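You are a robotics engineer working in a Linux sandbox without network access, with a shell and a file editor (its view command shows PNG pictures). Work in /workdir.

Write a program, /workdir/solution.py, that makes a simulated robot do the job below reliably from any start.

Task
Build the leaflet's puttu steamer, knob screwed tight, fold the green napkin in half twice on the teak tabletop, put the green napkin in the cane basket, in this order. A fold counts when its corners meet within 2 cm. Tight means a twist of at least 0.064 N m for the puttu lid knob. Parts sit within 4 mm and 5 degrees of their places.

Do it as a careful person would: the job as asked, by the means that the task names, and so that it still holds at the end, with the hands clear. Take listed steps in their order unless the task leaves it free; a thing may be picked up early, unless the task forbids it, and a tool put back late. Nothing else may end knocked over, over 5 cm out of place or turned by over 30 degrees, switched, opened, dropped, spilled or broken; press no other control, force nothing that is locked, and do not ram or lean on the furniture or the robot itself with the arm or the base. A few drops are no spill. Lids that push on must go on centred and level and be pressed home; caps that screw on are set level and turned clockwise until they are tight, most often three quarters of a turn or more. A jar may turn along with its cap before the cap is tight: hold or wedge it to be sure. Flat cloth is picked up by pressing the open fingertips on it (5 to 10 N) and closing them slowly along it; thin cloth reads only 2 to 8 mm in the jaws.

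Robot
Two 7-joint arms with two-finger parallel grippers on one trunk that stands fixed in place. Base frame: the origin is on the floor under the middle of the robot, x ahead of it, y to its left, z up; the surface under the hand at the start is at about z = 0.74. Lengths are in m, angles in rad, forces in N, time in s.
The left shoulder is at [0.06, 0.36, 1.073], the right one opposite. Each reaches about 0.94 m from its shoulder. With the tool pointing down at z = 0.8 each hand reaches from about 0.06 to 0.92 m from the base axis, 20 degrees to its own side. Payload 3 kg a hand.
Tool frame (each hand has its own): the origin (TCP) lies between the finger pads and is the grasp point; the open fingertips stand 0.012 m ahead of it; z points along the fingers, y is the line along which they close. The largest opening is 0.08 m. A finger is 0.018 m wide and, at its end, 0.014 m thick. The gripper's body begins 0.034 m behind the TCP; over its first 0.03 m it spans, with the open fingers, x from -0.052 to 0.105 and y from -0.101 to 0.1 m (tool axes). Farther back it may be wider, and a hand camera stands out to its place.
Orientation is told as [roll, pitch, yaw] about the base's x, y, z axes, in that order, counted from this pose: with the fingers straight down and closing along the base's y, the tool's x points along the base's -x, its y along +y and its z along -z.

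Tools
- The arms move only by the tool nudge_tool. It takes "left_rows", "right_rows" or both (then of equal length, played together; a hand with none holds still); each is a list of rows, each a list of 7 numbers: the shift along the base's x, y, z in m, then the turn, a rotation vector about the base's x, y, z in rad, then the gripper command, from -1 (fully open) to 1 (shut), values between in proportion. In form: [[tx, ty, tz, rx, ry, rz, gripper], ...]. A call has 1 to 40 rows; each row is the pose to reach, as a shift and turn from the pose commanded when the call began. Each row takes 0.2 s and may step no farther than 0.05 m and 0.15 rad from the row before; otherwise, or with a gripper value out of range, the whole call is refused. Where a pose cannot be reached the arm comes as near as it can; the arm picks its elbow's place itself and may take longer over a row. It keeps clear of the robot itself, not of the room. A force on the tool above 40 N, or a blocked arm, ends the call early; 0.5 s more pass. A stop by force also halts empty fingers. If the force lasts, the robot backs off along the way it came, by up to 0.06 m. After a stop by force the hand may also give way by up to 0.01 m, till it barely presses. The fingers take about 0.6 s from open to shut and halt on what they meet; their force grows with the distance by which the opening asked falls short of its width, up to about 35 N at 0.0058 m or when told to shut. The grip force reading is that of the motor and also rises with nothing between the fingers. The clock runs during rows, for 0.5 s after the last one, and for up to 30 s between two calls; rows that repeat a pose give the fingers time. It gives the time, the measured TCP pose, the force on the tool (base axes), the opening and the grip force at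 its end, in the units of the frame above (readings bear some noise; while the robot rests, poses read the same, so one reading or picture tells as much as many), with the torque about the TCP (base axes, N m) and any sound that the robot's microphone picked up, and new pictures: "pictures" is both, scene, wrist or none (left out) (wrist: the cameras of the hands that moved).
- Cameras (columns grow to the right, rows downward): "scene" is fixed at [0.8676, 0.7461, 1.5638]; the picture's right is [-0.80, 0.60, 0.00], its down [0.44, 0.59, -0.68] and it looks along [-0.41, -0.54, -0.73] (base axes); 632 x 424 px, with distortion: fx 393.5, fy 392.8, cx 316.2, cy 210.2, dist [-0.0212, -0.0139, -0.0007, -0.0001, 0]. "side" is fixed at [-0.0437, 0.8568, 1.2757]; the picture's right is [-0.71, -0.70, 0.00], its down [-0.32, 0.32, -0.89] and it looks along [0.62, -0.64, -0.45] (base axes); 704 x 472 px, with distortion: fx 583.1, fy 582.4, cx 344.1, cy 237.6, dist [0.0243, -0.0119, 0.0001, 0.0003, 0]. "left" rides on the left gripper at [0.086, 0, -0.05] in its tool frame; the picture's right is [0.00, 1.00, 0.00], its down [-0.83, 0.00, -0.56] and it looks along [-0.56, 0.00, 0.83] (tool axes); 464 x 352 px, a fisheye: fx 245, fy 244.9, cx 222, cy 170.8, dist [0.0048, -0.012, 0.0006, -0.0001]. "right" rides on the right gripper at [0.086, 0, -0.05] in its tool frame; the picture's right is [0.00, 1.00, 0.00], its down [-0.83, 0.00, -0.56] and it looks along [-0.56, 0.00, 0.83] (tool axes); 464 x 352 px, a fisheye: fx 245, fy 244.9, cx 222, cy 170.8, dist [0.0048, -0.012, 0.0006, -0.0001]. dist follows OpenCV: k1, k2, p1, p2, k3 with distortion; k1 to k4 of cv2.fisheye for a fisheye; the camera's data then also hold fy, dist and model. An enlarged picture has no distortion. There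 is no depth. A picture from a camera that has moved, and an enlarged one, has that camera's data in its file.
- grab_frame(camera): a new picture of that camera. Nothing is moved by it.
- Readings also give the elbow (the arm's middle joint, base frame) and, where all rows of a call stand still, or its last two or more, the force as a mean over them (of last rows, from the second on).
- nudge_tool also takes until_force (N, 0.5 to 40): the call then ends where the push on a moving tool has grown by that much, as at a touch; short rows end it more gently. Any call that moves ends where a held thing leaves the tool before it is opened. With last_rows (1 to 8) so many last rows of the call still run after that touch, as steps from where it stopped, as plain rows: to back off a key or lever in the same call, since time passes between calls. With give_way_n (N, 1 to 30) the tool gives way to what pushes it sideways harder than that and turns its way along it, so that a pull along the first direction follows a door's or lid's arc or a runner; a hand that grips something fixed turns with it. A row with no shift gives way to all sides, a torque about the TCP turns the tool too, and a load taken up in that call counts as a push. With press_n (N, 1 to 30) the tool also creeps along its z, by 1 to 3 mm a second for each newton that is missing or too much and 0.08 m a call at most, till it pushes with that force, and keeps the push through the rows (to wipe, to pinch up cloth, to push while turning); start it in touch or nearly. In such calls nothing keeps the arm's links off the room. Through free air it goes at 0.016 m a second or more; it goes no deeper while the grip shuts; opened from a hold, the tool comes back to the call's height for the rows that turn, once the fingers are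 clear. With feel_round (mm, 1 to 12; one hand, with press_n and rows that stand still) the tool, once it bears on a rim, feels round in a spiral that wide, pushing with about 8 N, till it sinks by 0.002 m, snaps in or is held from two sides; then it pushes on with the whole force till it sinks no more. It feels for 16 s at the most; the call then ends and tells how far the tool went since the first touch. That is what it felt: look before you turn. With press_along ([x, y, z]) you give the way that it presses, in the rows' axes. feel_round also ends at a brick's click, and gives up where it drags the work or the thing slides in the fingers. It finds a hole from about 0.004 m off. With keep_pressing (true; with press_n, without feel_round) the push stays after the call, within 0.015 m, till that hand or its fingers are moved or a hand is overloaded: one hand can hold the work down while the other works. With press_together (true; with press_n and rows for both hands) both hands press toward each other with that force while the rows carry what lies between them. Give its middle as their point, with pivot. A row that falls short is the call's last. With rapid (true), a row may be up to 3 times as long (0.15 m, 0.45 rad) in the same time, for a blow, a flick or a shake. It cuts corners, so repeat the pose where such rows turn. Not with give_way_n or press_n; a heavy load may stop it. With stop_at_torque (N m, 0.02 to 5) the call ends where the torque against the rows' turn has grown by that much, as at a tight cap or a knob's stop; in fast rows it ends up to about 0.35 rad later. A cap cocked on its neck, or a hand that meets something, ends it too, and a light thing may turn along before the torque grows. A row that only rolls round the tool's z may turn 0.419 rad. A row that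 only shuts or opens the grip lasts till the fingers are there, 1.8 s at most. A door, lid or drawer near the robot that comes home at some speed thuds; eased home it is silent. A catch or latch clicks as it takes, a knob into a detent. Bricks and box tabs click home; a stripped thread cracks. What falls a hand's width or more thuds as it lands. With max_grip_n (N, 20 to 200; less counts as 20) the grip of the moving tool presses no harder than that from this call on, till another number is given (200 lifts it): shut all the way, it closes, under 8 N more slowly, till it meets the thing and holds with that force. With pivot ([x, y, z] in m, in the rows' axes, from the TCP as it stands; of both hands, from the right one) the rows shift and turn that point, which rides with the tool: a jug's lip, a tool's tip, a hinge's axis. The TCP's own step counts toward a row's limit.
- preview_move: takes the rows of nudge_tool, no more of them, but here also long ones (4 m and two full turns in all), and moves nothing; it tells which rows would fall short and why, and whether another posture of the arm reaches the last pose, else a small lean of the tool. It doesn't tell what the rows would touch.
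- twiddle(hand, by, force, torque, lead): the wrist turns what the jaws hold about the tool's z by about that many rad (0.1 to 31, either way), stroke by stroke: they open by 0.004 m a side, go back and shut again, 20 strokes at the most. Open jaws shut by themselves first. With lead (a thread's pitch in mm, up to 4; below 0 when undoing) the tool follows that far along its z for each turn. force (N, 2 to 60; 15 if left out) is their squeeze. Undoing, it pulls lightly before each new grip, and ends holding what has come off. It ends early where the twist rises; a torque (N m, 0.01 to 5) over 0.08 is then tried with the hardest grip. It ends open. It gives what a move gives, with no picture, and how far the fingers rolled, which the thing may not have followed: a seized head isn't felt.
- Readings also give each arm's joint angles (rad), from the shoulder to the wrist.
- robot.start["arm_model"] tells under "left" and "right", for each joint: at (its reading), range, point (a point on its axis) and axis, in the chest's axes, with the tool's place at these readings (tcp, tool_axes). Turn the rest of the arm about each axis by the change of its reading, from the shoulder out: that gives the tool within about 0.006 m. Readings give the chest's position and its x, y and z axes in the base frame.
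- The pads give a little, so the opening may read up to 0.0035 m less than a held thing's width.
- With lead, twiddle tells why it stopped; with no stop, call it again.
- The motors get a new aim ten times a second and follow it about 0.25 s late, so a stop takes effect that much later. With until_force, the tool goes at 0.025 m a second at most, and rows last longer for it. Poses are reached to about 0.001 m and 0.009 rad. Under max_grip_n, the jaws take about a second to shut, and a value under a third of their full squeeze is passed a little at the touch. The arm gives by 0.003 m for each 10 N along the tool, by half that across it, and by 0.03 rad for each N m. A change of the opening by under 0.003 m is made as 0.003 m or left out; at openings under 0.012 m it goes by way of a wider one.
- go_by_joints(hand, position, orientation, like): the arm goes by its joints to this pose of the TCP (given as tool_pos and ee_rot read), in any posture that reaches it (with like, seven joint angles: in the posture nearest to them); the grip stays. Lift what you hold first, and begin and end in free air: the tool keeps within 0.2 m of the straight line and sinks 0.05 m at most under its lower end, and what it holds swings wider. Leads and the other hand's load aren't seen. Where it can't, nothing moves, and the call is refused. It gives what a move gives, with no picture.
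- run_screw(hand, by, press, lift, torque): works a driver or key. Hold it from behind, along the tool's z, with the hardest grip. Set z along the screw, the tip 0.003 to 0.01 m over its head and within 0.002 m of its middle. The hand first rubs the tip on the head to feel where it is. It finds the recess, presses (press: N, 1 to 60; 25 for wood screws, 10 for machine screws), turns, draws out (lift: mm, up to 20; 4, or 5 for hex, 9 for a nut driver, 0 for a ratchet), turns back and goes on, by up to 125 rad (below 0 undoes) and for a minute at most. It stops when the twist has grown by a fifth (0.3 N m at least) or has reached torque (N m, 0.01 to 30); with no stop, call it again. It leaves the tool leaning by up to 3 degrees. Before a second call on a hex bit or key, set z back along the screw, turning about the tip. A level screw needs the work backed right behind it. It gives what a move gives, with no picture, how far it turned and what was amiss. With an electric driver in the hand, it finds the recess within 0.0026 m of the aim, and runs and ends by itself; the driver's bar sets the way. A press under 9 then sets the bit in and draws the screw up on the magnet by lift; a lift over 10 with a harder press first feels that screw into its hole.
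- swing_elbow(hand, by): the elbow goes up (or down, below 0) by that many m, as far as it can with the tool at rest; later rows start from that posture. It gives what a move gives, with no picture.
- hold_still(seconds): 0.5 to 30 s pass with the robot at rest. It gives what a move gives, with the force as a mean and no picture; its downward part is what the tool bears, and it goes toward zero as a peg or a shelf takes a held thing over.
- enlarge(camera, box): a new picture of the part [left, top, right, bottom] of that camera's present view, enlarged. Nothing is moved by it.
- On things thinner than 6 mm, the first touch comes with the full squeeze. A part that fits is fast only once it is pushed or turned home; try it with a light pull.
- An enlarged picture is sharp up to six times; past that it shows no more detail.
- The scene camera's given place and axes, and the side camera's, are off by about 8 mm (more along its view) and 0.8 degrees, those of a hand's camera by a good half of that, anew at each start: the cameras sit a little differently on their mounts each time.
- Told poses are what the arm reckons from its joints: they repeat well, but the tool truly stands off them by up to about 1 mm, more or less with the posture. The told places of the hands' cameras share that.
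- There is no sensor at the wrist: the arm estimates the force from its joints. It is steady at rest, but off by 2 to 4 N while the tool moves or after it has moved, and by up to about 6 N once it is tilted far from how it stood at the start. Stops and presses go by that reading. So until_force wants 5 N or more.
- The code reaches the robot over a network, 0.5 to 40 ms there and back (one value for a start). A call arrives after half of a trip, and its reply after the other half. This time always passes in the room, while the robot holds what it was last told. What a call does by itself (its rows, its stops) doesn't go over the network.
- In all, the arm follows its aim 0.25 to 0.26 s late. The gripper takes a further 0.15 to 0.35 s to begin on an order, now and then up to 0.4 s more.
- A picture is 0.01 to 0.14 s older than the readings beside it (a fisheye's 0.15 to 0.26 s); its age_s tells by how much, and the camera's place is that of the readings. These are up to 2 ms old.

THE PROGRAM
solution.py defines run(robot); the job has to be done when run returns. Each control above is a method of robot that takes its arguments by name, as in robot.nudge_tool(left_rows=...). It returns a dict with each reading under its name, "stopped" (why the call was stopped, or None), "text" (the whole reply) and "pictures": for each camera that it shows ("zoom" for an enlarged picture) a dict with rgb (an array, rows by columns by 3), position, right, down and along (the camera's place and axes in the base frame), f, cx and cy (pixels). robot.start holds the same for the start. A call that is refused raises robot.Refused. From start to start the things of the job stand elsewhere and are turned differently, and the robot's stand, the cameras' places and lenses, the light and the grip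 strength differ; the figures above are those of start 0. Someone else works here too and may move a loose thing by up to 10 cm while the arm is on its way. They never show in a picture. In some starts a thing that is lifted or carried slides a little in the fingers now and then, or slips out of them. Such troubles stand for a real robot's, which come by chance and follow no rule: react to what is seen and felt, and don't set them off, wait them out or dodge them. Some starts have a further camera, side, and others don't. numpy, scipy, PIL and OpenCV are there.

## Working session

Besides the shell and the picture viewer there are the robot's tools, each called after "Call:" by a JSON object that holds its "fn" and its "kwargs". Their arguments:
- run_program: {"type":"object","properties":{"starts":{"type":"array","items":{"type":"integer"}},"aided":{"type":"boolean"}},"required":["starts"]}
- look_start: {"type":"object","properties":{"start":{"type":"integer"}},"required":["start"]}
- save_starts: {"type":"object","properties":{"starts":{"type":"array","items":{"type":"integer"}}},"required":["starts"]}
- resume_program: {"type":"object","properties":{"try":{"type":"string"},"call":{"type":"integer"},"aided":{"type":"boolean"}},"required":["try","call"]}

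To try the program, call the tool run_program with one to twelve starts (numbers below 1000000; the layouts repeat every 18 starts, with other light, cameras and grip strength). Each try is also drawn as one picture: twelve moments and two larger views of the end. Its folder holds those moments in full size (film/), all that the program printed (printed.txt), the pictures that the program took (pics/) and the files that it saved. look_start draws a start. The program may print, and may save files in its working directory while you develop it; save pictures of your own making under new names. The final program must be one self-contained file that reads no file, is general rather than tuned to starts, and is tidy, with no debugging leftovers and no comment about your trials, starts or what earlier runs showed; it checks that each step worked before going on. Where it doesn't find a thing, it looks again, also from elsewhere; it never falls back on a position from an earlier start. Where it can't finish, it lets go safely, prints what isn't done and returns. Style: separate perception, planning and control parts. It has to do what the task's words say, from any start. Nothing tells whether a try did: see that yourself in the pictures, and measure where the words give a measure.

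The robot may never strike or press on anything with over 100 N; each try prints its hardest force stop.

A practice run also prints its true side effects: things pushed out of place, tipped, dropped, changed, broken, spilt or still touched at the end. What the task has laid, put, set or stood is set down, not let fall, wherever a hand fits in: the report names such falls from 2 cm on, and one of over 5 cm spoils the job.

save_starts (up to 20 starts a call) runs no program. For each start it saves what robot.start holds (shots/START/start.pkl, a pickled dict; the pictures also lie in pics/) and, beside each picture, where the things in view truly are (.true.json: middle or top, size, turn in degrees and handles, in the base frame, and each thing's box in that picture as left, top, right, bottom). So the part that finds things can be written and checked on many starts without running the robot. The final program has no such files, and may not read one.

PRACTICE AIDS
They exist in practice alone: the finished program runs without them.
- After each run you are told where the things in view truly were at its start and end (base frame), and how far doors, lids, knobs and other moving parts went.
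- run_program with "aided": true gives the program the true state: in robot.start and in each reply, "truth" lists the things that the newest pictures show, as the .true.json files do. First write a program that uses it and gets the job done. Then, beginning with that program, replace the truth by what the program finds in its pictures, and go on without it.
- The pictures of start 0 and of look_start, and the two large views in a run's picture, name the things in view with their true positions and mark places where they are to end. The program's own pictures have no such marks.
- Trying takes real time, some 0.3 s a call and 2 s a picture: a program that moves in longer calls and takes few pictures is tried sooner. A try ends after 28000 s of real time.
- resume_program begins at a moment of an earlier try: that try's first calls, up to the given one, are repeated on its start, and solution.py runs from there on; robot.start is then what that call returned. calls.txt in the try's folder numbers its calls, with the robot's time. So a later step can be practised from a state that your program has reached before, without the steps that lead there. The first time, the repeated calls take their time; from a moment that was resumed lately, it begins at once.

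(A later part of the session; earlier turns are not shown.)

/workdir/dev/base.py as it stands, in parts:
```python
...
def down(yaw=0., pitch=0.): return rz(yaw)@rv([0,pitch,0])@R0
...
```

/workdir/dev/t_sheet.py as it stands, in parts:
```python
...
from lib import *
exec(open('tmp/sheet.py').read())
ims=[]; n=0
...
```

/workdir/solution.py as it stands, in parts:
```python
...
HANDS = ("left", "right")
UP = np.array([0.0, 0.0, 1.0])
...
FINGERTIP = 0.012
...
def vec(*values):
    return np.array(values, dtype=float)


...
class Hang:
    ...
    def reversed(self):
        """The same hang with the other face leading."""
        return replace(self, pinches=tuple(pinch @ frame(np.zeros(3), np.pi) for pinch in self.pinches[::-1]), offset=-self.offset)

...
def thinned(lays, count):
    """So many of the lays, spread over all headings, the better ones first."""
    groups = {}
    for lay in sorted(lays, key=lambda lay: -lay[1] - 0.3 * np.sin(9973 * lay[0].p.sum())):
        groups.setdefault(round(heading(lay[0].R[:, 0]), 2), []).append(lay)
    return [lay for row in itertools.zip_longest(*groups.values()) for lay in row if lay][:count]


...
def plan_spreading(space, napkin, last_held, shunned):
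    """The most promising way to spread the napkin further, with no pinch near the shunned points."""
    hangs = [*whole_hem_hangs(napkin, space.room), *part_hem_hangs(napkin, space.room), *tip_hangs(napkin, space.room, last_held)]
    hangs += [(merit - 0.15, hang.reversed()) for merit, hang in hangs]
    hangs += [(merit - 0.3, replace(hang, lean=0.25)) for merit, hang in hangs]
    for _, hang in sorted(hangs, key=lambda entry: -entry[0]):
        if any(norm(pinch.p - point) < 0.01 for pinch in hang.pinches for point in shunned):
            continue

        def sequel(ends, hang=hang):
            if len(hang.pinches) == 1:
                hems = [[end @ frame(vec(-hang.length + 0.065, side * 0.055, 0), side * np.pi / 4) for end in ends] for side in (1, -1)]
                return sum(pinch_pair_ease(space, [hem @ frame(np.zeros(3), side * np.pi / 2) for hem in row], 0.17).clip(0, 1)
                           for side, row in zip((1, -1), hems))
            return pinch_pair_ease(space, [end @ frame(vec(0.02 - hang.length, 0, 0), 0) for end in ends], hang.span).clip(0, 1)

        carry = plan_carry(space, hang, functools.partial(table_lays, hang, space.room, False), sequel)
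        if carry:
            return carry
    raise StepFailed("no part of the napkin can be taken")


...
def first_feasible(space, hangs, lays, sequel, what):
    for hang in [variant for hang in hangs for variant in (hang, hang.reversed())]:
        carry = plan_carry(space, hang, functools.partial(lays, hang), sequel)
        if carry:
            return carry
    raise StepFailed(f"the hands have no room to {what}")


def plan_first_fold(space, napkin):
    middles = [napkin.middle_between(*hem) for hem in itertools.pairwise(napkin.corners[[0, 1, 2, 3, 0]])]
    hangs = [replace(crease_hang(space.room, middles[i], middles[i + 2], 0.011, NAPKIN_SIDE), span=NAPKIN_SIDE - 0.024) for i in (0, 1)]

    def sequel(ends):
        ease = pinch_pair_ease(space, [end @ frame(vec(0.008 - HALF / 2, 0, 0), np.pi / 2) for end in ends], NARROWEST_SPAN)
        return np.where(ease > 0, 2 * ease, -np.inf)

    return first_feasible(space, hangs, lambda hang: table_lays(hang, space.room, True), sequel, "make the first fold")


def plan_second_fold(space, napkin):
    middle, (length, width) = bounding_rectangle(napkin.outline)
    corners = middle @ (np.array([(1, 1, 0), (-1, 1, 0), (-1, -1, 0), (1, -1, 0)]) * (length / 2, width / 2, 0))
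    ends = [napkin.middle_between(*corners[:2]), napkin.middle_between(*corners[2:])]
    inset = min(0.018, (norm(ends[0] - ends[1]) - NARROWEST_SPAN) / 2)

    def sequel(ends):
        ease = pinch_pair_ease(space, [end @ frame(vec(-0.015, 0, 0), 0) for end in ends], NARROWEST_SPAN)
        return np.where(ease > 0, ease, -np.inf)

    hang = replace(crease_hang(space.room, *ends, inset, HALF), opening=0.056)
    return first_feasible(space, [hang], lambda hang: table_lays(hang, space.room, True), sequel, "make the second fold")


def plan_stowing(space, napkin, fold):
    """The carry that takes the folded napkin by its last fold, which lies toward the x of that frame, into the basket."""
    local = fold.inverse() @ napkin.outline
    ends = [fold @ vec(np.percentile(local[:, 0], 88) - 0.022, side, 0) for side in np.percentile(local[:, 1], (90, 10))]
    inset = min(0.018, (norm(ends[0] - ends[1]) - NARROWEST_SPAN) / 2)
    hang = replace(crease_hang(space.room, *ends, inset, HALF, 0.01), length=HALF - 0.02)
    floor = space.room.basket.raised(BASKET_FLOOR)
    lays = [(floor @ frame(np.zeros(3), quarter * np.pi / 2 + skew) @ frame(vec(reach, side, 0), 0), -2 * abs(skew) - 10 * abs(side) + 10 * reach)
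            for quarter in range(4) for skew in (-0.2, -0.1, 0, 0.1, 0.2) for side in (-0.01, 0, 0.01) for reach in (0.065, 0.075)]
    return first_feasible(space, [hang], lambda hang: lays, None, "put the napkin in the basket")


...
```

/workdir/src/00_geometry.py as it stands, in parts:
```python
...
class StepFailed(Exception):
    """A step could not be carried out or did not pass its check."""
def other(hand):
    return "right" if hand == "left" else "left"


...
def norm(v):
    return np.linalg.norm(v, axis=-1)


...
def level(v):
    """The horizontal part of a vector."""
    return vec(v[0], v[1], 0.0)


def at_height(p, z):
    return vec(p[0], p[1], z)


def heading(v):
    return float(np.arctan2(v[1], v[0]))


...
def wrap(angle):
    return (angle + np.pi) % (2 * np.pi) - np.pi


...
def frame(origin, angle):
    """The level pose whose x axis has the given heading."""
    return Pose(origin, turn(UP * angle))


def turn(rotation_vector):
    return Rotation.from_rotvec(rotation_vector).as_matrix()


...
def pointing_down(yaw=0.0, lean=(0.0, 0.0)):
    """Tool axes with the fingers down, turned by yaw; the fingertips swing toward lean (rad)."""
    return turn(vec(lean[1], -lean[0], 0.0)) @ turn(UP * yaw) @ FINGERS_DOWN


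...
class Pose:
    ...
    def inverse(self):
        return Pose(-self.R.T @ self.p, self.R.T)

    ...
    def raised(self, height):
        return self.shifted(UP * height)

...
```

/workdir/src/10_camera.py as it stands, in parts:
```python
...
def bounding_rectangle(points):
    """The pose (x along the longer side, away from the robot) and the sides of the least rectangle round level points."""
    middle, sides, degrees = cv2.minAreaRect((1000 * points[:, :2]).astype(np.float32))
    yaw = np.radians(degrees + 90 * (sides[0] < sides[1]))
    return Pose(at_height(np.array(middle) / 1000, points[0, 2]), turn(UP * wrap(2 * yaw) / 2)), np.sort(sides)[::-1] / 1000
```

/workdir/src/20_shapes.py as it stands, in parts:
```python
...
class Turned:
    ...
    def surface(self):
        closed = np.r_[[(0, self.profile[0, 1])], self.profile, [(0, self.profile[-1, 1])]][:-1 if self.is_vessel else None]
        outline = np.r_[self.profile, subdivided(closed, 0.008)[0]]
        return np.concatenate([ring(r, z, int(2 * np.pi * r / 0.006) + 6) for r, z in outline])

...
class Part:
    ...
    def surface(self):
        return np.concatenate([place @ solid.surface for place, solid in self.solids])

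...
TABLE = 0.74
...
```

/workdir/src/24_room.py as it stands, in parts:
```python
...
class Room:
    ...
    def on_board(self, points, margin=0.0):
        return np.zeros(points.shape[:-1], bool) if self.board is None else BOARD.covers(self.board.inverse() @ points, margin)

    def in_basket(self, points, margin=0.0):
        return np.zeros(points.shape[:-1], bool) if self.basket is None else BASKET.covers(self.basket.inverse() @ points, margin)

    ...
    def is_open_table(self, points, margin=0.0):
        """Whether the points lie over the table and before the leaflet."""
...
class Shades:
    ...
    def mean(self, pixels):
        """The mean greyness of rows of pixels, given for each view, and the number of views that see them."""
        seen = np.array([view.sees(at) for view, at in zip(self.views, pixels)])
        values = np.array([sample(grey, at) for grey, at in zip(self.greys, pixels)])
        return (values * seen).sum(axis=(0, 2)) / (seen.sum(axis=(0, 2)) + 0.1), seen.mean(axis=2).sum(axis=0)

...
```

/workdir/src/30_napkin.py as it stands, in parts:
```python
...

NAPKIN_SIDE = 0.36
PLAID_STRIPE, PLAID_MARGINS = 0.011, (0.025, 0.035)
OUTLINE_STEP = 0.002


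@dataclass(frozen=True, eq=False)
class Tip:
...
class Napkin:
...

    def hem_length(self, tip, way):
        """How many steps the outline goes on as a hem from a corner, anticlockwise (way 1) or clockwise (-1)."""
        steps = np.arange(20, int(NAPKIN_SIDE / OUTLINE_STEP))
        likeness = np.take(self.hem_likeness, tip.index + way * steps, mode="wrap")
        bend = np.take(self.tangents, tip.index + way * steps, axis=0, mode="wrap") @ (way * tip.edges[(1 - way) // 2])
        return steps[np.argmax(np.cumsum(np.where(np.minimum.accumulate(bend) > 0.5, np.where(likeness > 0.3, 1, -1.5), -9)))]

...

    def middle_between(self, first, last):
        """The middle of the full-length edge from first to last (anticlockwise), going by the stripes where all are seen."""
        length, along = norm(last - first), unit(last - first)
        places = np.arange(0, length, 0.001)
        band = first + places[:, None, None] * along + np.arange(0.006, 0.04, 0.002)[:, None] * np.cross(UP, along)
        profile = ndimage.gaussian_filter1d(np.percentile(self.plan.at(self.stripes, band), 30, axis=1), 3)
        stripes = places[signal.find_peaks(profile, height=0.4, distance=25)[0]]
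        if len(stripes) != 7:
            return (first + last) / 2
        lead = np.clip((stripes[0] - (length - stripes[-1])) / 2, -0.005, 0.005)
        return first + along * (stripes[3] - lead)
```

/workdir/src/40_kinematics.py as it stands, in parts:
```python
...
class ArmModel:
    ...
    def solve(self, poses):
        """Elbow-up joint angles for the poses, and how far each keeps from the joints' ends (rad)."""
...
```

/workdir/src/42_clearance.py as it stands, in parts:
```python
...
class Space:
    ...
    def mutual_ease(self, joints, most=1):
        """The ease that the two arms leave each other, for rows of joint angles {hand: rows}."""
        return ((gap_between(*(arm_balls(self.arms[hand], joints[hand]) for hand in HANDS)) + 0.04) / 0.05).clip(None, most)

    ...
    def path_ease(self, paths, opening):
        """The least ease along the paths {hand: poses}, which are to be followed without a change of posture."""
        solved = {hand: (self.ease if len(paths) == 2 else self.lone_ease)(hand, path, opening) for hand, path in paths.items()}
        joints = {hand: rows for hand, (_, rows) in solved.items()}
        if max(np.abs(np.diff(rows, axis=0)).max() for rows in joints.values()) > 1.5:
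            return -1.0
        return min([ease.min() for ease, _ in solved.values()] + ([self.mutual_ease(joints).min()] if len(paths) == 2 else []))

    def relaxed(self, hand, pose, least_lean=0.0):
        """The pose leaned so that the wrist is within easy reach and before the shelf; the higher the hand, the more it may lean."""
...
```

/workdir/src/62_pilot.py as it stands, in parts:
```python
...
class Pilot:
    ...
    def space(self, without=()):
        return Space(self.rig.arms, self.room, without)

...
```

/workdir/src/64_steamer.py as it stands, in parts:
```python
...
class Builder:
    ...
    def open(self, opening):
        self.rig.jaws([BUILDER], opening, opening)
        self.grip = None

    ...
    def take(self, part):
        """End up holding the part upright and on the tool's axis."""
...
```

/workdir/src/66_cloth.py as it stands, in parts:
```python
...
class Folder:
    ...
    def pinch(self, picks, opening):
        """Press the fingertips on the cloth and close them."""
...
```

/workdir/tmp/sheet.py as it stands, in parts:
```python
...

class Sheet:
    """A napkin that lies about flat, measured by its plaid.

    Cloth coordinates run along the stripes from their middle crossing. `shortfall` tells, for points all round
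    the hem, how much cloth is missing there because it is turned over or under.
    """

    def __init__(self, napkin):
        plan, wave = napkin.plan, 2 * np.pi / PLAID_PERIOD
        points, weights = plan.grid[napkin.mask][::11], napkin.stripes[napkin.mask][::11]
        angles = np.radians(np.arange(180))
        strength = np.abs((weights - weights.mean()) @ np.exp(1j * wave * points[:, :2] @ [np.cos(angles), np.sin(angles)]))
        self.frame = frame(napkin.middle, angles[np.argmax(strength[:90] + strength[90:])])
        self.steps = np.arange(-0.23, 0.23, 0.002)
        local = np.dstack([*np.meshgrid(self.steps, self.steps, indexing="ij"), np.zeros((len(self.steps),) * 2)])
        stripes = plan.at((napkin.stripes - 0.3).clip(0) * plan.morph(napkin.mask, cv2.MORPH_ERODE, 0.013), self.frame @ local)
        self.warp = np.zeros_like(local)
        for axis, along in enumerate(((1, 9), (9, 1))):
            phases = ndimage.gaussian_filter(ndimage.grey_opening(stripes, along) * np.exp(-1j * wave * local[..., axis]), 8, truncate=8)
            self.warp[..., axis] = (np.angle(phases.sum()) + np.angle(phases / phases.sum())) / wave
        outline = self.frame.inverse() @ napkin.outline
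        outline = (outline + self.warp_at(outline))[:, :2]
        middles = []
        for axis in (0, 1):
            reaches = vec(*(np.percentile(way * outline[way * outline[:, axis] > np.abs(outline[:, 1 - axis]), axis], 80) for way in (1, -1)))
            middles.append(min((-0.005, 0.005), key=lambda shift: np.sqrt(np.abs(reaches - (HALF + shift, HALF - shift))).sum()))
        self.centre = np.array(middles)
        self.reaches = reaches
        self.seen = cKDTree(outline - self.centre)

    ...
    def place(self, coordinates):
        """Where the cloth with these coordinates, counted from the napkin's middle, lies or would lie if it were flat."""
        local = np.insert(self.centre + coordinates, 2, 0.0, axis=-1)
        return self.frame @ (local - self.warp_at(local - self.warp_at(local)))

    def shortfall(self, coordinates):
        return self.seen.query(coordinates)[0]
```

View /workdir/tmp/a.png

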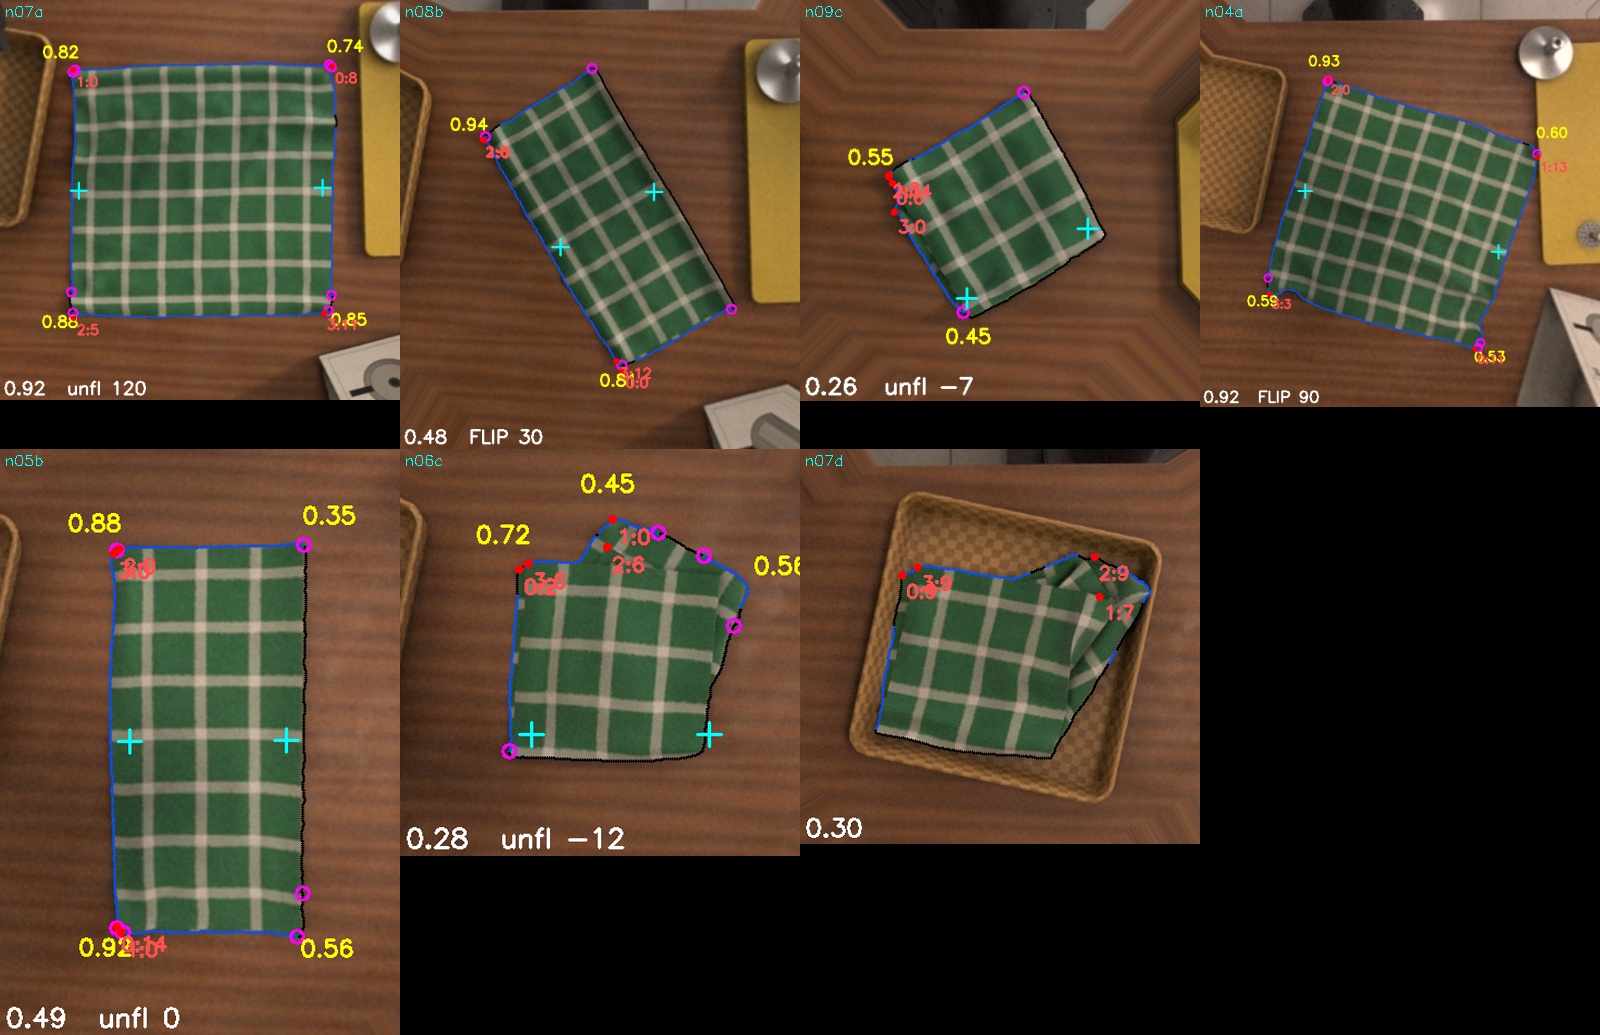

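```bash
cd /workdir; mkdir -p tmp/old; cp src/46_lays.py src/66_cloth.py src/30_napkin.py tmp/old/
python3 - <<'E'
s=open('src/30_napkin.py').read()
s=s.replace('''NAPKIN_SIDE = 0.36
PLAID_STRIPE, PLAID_MARGINS = 0.011, (0.025, 0.035)
OUTLINE_STEP = 0.002
''','''NAPKIN_SIDE = 0.36
HALF = NAPKIN_SIDE / 2
PLAID_STRIPE, PLAID_PERIOD = 0.011, 0.05
OUTLINE_STEP = 0.002
SQUARE = np.array([(1, -1), (1, 1), (-1, 1), (-1, -1)])
''')
a=s.index('    def hem_length'); b=s.index('    def middle_between')
s=s[:a]+'''    def is_folded(self, times):
        """Whether the outline is the rectangle that so many folds leave."""
        sides = bounding_rectangle(self.outline)[1]
        expected = vec(NAPKIN_SIDE if times < 2 else HALF, NAPKIN_SIDE if times < 1 else HALF)
        return bool(self.share * NAPKIN_SIDE ** 2 > 0.88 * sides.prod() and (sides > 0.87 * expected).all() and (sides < expected + 0.02).all())

'''+s[b:]
t=open('tmp/sheet.py').read()
t=t[t.index('class Sheet'):].replace('        self.reaches = reaches\n','')
s=s.rstrip('\n')+'\n\n\n'+t.rstrip('\n')+'\n\n\n'
open('src/30_napkin.py','w').write(s)
E
cat > src/46_lays.py <<'E'
# ---------------------------------------------------------------------------
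# Planning: hanging the napkin up and laying it down
# ---------------------------------------------------------------------------

PINCH_OPENING = 0.05
TOUCH_HEIGHT = 0.0145
SPLAY = 0.2
NARROWEST_SPAN, WIDEST_SPAN = 0.122, 0.42


@dataclass(frozen=True, eq=False)
class Hang:
    """A way to hang the napkin from both ends of a line, or from one point where the span is 0.

    The edge is the level pose of the line's middle, with x toward the side that is to lead when the cloth is laid.
    Length, width and offset (along y) are those of the hanging cloth, which is taut somewhere between the span and
    the span plus the slack. Pinned, the trailing finger holds the layers in place while the leading one closes.
    """
    edge: Pose
    span: float
    length: float
    width: float
    slack: float = 0.0
    offset: float = 0.0
    opening: float = PINCH_OPENING
    pinned: bool = False

    def reversed(self):
        """The same hang with the other face leading."""
        return replace(self, edge=self.edge @ frame(np.zeros(3), np.pi), offset=-self.offset)

    @property
    def points(self):
        return self.edge @ np.outer((0.5, -0.5), (0, self.span, 0))

    @property
    def footprint(self):
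        x, y = np.meshgrid(np.linspace(-self.length, 0.02, 9), np.linspace(-0.5, 0.5, 9))
        return np.c_[x.ravel(), y.ravel() * self.width + self.offset, np.zeros(x.size)]


def hang_between(first, second, length, width, **details):
    """The hang whose leading side lies to the right of the way from the second point to the first."""
    edge = frame(at_height((first + second) / 2, TABLE), heading(first - second) - np.pi / 2)
    return Hang(edge, norm(level(first - second)), length, width, **details)


def fingertips(tool, opening):
    return tool @ np.array(list(itertools.product((-0.009, 0.012), (-opening / 2 - 0.016, opening / 2 + 0.016), (FINGERTIP,))))


def pinching(room, edge, side, span, opening=PINCH_OPENING):
    """The tool pose at one end (side 1 or -1) of a line; it leans away from the other end and has its camera outward."""
    tool = edge @ Pose(vec(0, side * span / 2, TOUCH_HEIGHT), pointing_down(-side * np.pi / 2, (0, -side * SPLAY)))
    return tool.raised(room.floor(fingertips(tool, opening)).max() - TABLE)


@dataclass(frozen=True, eq=False)
class Lay:
    """The frame where the held edge ends, and how far behind it the cloth hangs at first.

    A ploughing lay lets the lower hem hang down beyond the table's front edge and draws it over that edge,
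    which opens corners that are turned under.
    """
    end: Pose
    run: float
    merit: float = 0.0
    plough: bool = False

    def edges(self, length):
        """The frames that the held edge passes as the cloth is drawn out and down."""
        if self.plough:
            stops = [(-self.run, length + 0.04), (-self.run, length - 0.05), (0.15 - self.run, length - 0.08), (-0.13, 0.14)]
        else:
            stops = [(-self.run, length + 0.04), (0.14 - self.run, length - 0.04)]
        return [self.end @ frame(vec(x, 0, z - TOUCH_HEIGHT), 0) for x, z in [*stops, (0, 0.035), (0, TOUCH_HEIGHT + 0.004)]]


@dataclass(frozen=True, eq=False)
class Carry:
    """A hang with its hands {hand: side}, its lay, and the turn from the one to the other."""
    space: Space
    hang: Hang
    sides: dict
    lay: Lay = None
    sweep: float = 0.0

    def hands(self, edges, span):
        """The paths of the hands that hold the edge in these frames."""
        return {hand: [self.space.relaxed(hand, pinching(self.space.room, edge, side, span)) for edge in edges] for hand, side in self.sides.items()}

    @property
    def picks(self):
        return {hand: pinching(self.space.room, self.hang.edge, side, self.hang.span, self.hang.opening) for hand, side in self.sides.items()}

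    @property
    def hoist(self):
        """The paths from the pinches to where the cloth hangs ready to be laid."""
        hang, top = self.hang, self.lay.edges(self.hang.length)[0].p
        edge = hang.edge @ frame(vec(-hang.pinned * hang.opening / 2, 0, 0), 0)
        clear = at_height(edge.p, top[2] - 0.02)
        count = int(max(abs(self.sweep) / 0.3, norm(top - clear) / 0.15)) + 1
        edges = [edge.raised(0.03), Pose((edge.p + 2 * clear) / 3, edge.R)]
        edges += [frame(clear + share * (top - clear), heading(edge.R[:, 0]) + share * self.sweep) for share in np.linspace(0, 1, count + 1)]
        return self.hands(edges, hang.span)

    def descent(self, span):
        return self.hands(self.lay.edges(self.hang.length), span)

    def widest_span(self):
        """The span up to which the hands can be parted and still lay the cloth."""
        spans = self.hang.span + self.hang.slack * np.linspace(1, 0, 5)
        return next((span for span in spans if self.space.path_ease(self.descent(span), 0.03) > 0), self.hang.span)


def table_lays(room, hang, drag, on_teak):
    """The lays after which the cloth lies free on the table."""
    lane = (room.basket.p[1] + room.board.p[1]) / 2
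    x, y, angles = (grid.ravel() for grid in np.meshgrid(room.front + np.arange(0.1, 0.36, 0.015), lane + np.arange(-0.15, 0.35, 0.02),
                                                         np.arange(48) * np.pi / 24))
    turns = turn(np.outer(angles, UP))
    ends = np.c_[x, y, np.full(len(x), TABLE)] + turns[:, :, 0] * hang.length / 2
    rim = hang.footprint[np.pad(np.zeros((7, 7), bool), 1, constant_values=True).ravel()]
    covered = ends[:, None] + rim @ turns.transpose(0, 2, 1)
    free = room.is_open_table(covered, 0.008).all(axis=1) & ~room.in_basket(covered, 0.008).any(axis=1)
    for pose in room.parts.values():
        free &= norm((covered - pose.p)[..., :2]).min(axis=1) > 0.09
    if on_teak:
        free &= ~room.on_board(covered, 0.012).any(axis=1)
    ends, turns, covered = ends[free], turns[free], covered[free]
    swept = covered - turns[:, None, :, 0] * (drag + 0.03)
    merits = -3 * room.on_board(covered, 0.02).mean(axis=1) - 3 * room.in_basket(swept, 0.01).mean(axis=1)
    merits -= 0.3 * room.in_basket(covered, 0.03).any(axis=1) + 0.3 * ~room.is_open_table(covered, 0.025).all(axis=1)
    merits -= 3 * (~room.is_open_table(swept) & (swept[..., 0] > room.front)).mean(axis=1)
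    return [Lay(Pose(end, R), hang.length + drag + 0.07, merit) for end, R, merit in zip(ends, turns, merits)]


def ploughing(room, hang, lays, gain):
    """Those of the lays that lead away from the table's front edge, begun beyond that edge."""
    ploughs = []
    for lay in lays:
        ahead = lay.end.R[0, 0]
        run = ((lay.end @ hang.footprint[8::9])[:, 0].max() - 0.02 * ahead - room.front + 0.025) / max(ahead, 0.01)
        if ahead > 0.95 and run < hang.length + 0.16:
            ploughs.append(replace(lay, run=run, merit=lay.merit + gain, plough=True))
    return ploughs


def thinned(lays, count):
    """So many of the lays, spread over all headings, the better ones first."""
    groups = {}
    for lay in sorted(lays, key=lambda lay: -lay.merit - 0.3 * np.sin(9973 * lay.end.p.sum())):
        groups.setdefault((round(heading(lay.end.R[:, 0]), 2), lay.plough), []).append(lay)
    return [lay for row in itertools.zip_longest(*groups.values()) for lay in row if lay][:count]


def pick_eases(space, hangs, sides):
    """For each hang, how easily the hands {hand: side} can pinch it; the fingertips of a hand have to bear on one surface."""
    room, eases, joints = space.room, [], {}
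    for hand, side in sides.items():
        picks = [pinching(room, hang.edge, side, hang.span, hang.opening) for hang in hangs]
        tips = np.array([fingertips(pick, hang.opening) for pick, hang in zip(picks, hangs)])
        even = (np.ptp(room.floor(tips), axis=1) == 0) & room.is_open_table(tips.mean(axis=1), 0.012)
        ease, joints[hand] = (space.ease if len(sides) == 2 else space.lone_ease)(hand, picks, hangs[0].opening)
        eases.append(np.where(even, ease, -1))
    if len(sides) == 2:
        eases += [space.mutual_ease(joints), np.array([10 * (sides["left"] * hang.edge.R[1, 1] + 0.3) for hang in hangs])]
    return np.min(eases, axis=0)


def hand_choices(hang):
    if hang.span:
        return [{"left": side, "right": -side} for side in (1, -1)]
    return [{hand: side} for hand in HANDS for side in (1, -1)]


def best_pick_eases(space, hangs):
    return np.max([pick_eases(space, hangs, sides) for sides in hand_choices(hangs[0])], axis=0)


def plan_carry(space, hang, lays, sequel=None):
    """The best way to carry the hang to one of the lays, or None; sequel rates lays by what is to follow them."""
    choices = [(sides, ease) for sides in hand_choices(hang) if (ease := pick_eases(space, [hang], sides)[0]) > 0]
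    lays = thinned(lays(), 260) if choices else []
    if not lays:
        return None
    merits = np.array([lay.merit for lay in lays]) + (sequel(lays) if sequel else 0)
    tops, ends = zip(*(lay.edges(hang.length)[::len(lay.edges(hang.length)) - 1] for lay in lays))
    laid_span, ranked = hang.span + hang.slack / 2, []
    for sides, pick_ease in choices:
        carry, eases = Carry(space, hang, sides), []
        for edges in (ends, tops):
            rated = {hand: space.ease(hand, path, 0.03) for hand, path in carry.hands(edges, laid_span).items()}
            joints = {hand: rows for hand, (_, rows) in rated.items()}
            eases += [ease for ease, _ in rated.values()] + ([space.mutual_ease(joints)] if hang.span else [])
        ease = np.min(eases, axis=0)
        hand, pick = next(iter(carry.picks.items()))
        arm = space.arms[hand]
        rough = arm.yaw(joints[hand]) - arm.yaw(arm.solve([pick])[0])
        for i in np.flatnonzero((ease > 0) & np.isfinite(merits)):
            sweep = rough[i] + wrap(heading(ends[i].R[:, 0]) - heading(hang.edge.R[:, 0]) - rough[i])
            ranked.append((merits[i] + 0.7 * ease[i] + pick_ease - 0.1 * abs(sweep), replace(carry, lay=lays[i], sweep=sweep)))
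    for _, carry in sorted(ranked, key=lambda entry: -entry[0])[:25]:
        hoist, descent = carry.hoist, carry.descent(hang.span)
        if space.path_ease({hand: hoist[hand] + descent[hand] for hand in carry.sides}, 0.0) > 0:
            return carry
    return None


def first_feasible(space, hangs, lays, sequel, what):
    for hang in hangs:
        carry = plan_carry(space, hang, functools.partial(lays, hang), sequel and functools.partial(sequel, hang))
        if carry:
            return carry
    raise StepFailed(f"the hands have no room to {what}")


# ---------------------------------------------------------------------------
# Planning: spreading the napkin
# ---------------------------------------------------------------------------

HEM_INSET, OVERHANG = 0.013, 0.05
HEM_HANG_LENGTH = NAPKIN_SIDE - 0.025
CORNER_TOLERANCE = 0.0125


def outline_hangs(napkin):
    """Hangs from pairs of points near the outline, the most promising first.

    The best pair lies on one hem, far apart and clear of the corners, which keep a crease where they are pinched.
    """
    step = 8
    hem = napkin.hem_likeness > 0.3
    near_hem = ndimage.uniform_filter1d(ndimage.maximum_filter1d(hem * 1.0, 11, mode="wrap"), 21, mode="wrap")[::step]
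    points = (napkin.outline + HEM_INSET * np.cross(UP, napkin.tangents))[::step]
    corners = np.array([tip.p for tip in napkin.tips if tip.likeness > 0.5] + [UP])
    to_corner = norm(points[:, None] - corners).min(axis=1)
    worth = 0.4 * near_hem - 30 * (OVERHANG - 0.008 - to_corner).clip(0)
    cloth = napkin.plan.grid[napkin.mask][::97]
    found = []
    for i, j in itertools.permutations(range(len(points)), 2):
        span, steps = norm(points[j] - points[i]), (j - i) * step % len(hem)
        if not NARROWEST_SPAN < span < WIDEST_SPAN - 0.05:
            continue
        behind = np.mean(np.cross(points[j] - points[i], cloth - points[i])[:, 2] > 0)
        straight = steps * OUTLINE_STEP < 1.15 * span
        along_hem = straight * np.take(hem, i * step + np.arange(steps), mode="wrap").mean()
        if behind > 0.3:
            width = min(span + 0.18, NAPKIN_SIDE) if along_hem > 0.5 else NAPKIN_SIDE
            overhangs = np.minimum(to_corner[[j, i]], 0.12)
            slack = 0.04 if along_hem > 0.5 else WIDEST_SPAN - span
            found.append((worth[i] + worth[j] + along_hem + 3 * min(span, 0.26) + 0.6 * behind,
                          hang_between(points[j], points[i], HEM_HANG_LENGTH, width, slack=slack, offset=(overhangs[0] - overhangs[1]) / 2)))
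    return [hang for _, hang in sorted(found, key=lambda entry: -entry[0])]


def tip_hangs(napkin):
    """Hangs from one point that sticks out, the farthest first."""
    tips = sorted(napkin.tips, key=lambda tip: -norm(tip.p - napkin.middle))
    return [Hang(frame(at_height(tip.p + 0.03 * tip.inward, TABLE), heading(-tip.inward) + angle), 0.0, 0.42, 0.22)
            for angle in (0, np.pi / 2) for tip in tips]


def hem_hangs(sheet):
    """Hangs from the hems of a spread napkin; those come first that leave its faulty corners trailing."""
    faults = (sheet.shortfall(SQUARE * HALF) > CORNER_TOLERANCE) * 1.0
    found = []
    for k in range(4):
        outward, along = (SQUARE[k] + SQUARE[k - 1]) / 2, (SQUARE[k] - SQUARE[k - 1]) / 2
        for overhang in (OVERHANG, OVERHANG + 0.03):
            ends = HALF * outward + np.outer((1, -1), along) * (HALF - overhang)
            ends -= np.outer(HEM_INSET + sheet.shortfall(ends), outward)
            hang = hang_between(*sheet.place(ends), HEM_HANG_LENGTH, NAPKIN_SIDE)
            turning = abs(heading(hang.edge.R[:, 0]) + np.pi / 2)
            found.append((faults[k - 2] + faults[k - 3] - 0.1 * turning - 5 * overhang, hang))
    return [hang for _, hang in sorted(found, key=lambda entry: -entry[0])]


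def takeable(space, hangs, shunned, count):
    """So many of the hangs, unlike each other and the shunned ones, as the hands can pinch."""
    def alike(first, second):
        return norm(first.points - second.points).max() < 0.035

    chosen = []
    for start in range(0, min(len(hangs), 900), 150):
        batch = hangs[start:start + 150]
        for hang, ease in zip(batch, best_pick_eases(space, batch)):
            if ease > 0.15 and not any(alike(hang, known) for known in chosen + shunned):
                chosen.append(hang)
                if len(chosen) == count:
                    return chosen
    return chosen


def plan_spreading(space, napkin, shunned):
    """The most promising way to spread the napkin further; its trailing hem is to lie where it can be taken next."""
    room = space.room

    def lays(hang):
        plain = table_lays(room, hang, 0.03, False)
        return plain + ploughing(room, hang, plain, 1.5 * (hang.span > 0.2 and hang.slack < 0.05))

    def sequel(hang, options):
        hems = [replace(hang, edge=lay.end @ frame(vec(0.025 - hang.length, hang.offset, 0), np.pi), span=0.2) for lay in options]
        return best_pick_eases(space, hems).clip(0, 1) * [1 + 0.4 * (hem.edge.R[0, 0] > -0.2) for hem in hems]

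    hangs = takeable(space, outline_hangs(napkin), shunned, 8) + takeable(space, tip_hangs(napkin), shunned, 6)
    return first_feasible(space, hangs + [hang.reversed() for hang in hangs], lays, sequel, "spread the napkin")


def plan_ploughing(space, sheet, shunned):
    """A way to hang the spread napkin from a hem and open its trailing corners on the table's edge, or None."""
    for hang in takeable(space, hem_hangs(sheet), shunned, 8):
        carry = plan_carry(space, hang, lambda: ploughing(space.room, hang, table_lays(space.room, hang, 0.03, False), 0.0))
        if carry:
            return carry
    return None


def plan_stroke(space, sheet, corner):
    """A hand and its path along which the shut fingers brush a corner outward, just over the cloth; or None."""
    inner, outer = sheet.place(np.outer((HALF - 0.05, HALF + 0.012), SQUARE[corner]))
    options = []
    for hand, yaw in itertools.product(HANDS, heading(outer - inner) + np.arange(4) * np.pi / 2):
        path = [Pose(at_height(point, TABLE), pointing_down(yaw)) for point in (inner, outer)]
        floor = max(space.room.floor(fingertips(pose, 0.0)).max() for pose in path)
        path = [pose.raised(floor - TABLE + FINGERTIP + 0.0045) for pose in path]
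        options.append((space.path_ease({hand: [path[0].raised(0.05), *path, path[1].raised(0.05)]}, 0.0), hand, path))
    ease, hand, path = max(options, key=lambda option: option[0])
    return (hand, path) if ease > 0 else None


# ---------------------------------------------------------------------------
# Planning: folding the napkin and stowing it
# ---------------------------------------------------------------------------

CREASE_INSET = 0.018
WIDE_PINCH = 0.076
FOLD_DRAG = 0.04


def crease_hang(first, second, opening):
    """The hang from near both ends of the line that is to become the fold."""
    hang = hang_between(first, second, HALF + FINGERTIP - opening / 2, norm(first - second), opening=opening)
    return replace(hang, span=max(hang.span - 2 * CREASE_INSET, NARROWEST_SPAN))


def plan_fold(space, hangs, next_hang, what):
    """A fold that is laid on the teak where the next hang, given in the frame of the lay's end, can be taken."""
    def sequel(_, lays):
        ease = best_pick_eases(space, [replace(next_hang, edge=lay.end @ next_hang.edge) for lay in lays])
        return np.where(ease > 0, 2 * ease, -np.inf)

    hangs = [variant for hang in hangs for variant in (hang, hang.reversed())]
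    return first_feasible(space, hangs, lambda hang: table_lays(space.room, hang, FOLD_DRAG, True), sequel, what)


def plan_first_fold(space, sheet):
    hangs = [crease_hang(*sheet.place(np.outer((HALF, -HALF), axis)), PINCH_OPENING) for axis in np.eye(2)]
    second = crease_hang(vec(0.02, 0, 0), vec(0.02 - HALF, 0, 0), WIDE_PINCH)
    return plan_fold(space, hangs, second, "make the first fold")


def plan_second_fold(space, napkin):
    middle, sides = bounding_rectangle(napkin.outline)
    corners = middle @ np.c_[SQUARE * sides / 2, np.zeros(4)]
    hang = crease_hang(napkin.middle_between(*corners[1:3]), napkin.middle_between(*corners[[3, 0]]), WIDE_PINCH)
    return plan_fold(space, [hang], crease_hang(vec(0.01, HALF / 2, 0), vec(0.01, -HALF / 2, 0), PINCH_OPENING), "make the second fold")


def plan_stowing(space, napkin, fold):
    """The carry that takes the folded napkin by its last fold, which faces the x of that frame, into the basket."""
    middle = bounding_rectangle(napkin.outline)[0]
    fold = frame(middle.p, heading(fold.R[:, 0]) + wrap(4 * (heading(middle.R[:, 0]) - heading(fold.R[:, 0]))) / 4)
    local = fold.inverse() @ napkin.outline
    ends = [fold @ vec(np.percentile(local[:, 0], 88) - HEM_INSET, side, 0) for side in np.percentile(local[:, 1], (90, 10))]
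    hang = replace(crease_hang(*ends, PINCH_OPENING), length=HALF - 0.025, pinned=True)
    lays = [Lay(space.room.basket @ frame(np.zeros(3), quarter * np.pi / 2 + skew) @ frame(vec(reach, side, 0), 0), hang.length + 0.06,
                -2 * abs(skew) - 10 * abs(side) + 10 * reach)
            for quarter in range(4) for skew in (-0.2, -0.1, 0, 0.1, 0.2) for side in (-0.01, 0, 0.01) for reach in (0.055, 0.065)]
    return first_feasible(space, [hang], lambda _: lays, None, "put the napkin in the basket")


E
grep -n "BASKET_FLOOR\|BASKET =\|class Slab" -A0 src/*.py | head; sed -n '/^class Slab/,/^BASKET_FLOOR/p' src/20_shapes.py
```

```text
src/20_shapes.py:96:class Slab:
--
src/20_shapes.py:141:BASKET = Slab("basket", vec(0.25, 0.25, 0.035))
src/20_shapes.py:142:BASKET_FLOOR = 0.005
--
src/24_room.py:24:        return TABLE + BOARD.size[2] * self.on_board(points) + BASKET_FLOOR * self.in_basket(points)
class Slab:
    """A yellowish box on the table, with its origin in the middle of its underside."""
    name: str
    size: np.ndarray

    @property
    def corners(self):
        return np.array([(1, 1, 2), (-1, 1, 2), (-1, -1, 2), (1, -1, 2), (1, 1, 2)]) * self.size / 2

    def covers(self, points, margin=0.0):
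        return (np.abs(points[..., :2]) < self.size[:2] / 2 + margin).all(axis=-1)

    def contour(self, eye):
        """The upper edges of the sides that face away from the eye."""
        points, tangents = subdivided(self.corners, 0.008)
        straight = norm(points[:, None] - self.corners).min(axis=1) > 0.03
        shown = straight & ((np.cross(tangents, UP) * (eye - points)).sum(axis=1) < 0)
        return points[shown], tangents[shown]

    def contrast(self, steps):
        return np.maximum(2 * steps[..., YELLOWNESS] - 2 * np.abs(steps[..., WARMTH]), 0)


def millimetres(*rows):
    return np.array(rows, dtype=float) / 1000


def turned(profile, rims, is_vessel=False):
    return Turned(millimetres(*profile), millimetres(*rims), is_vessel)


HANDLE_FRAME = Pose(vec(0, 0, 0.048), turn(vec(0, np.pi / 2, 0)))
POT = Part("pot", turned([(48, 0), (56.5, 10), (57.5, 45), (52, 58), (35.5, 78), (35.5, 98)], [(35.3, 98)], True), np.radians(90))
NOZZLE = Part("nozzle", turned([(32, 0), (32, 8), (40, 8), (40, 10), (9, 22), (9, 41), (5, 44)], [(40, 10), (4.5, 44)]),
              np.radians(136))
CUP = Part("cup", turned([(22, 0), (22, 2), (13.8, 8.5), (13.8, 16), (24, 18), (36.5, 34), (43, 62)], [(42.7, 62), (22, 1)], True),
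           np.radians(68), turned([(7, 45), (7, 92)], [(7, 92)]))
SIEVE = Part("sieve", turned([(21, 0), (21, 3), (4.5, 3), (4.5, 12), (6.5, 12), (6.5, 28)], [(21, 3), (6, 28)]), np.radians(120))
LID = Part("lid", turned([(37.5, 0), (37.5, 6), (45, 6), (45, 9), (36, 14.5), (20, 20.5), (7.2, 22), (7.2, 30), (2.5, 30), (2.5, 40)],
                         [(45, 9), (7.2, 30)]), np.radians(144))
KNOB = Part("knob", turned([(10, 0), (11.7, 3), (11.7, 16), (9.2, 19)], [(9.2, 19), (10, 0), (11.7, 16), (11.7, 3)]), np.radians(90))
PARTS = (POT, NOZZLE, CUP, SIEVE, LID, KNOB)

TABLE = 0.74
BOARD = Slab("board", vec(0.34, 0.26, 0.01))
BASKET = Slab("basket", vec(0.25, 0.25, 0.035))
BASKET_FLOOR = 0.005
```

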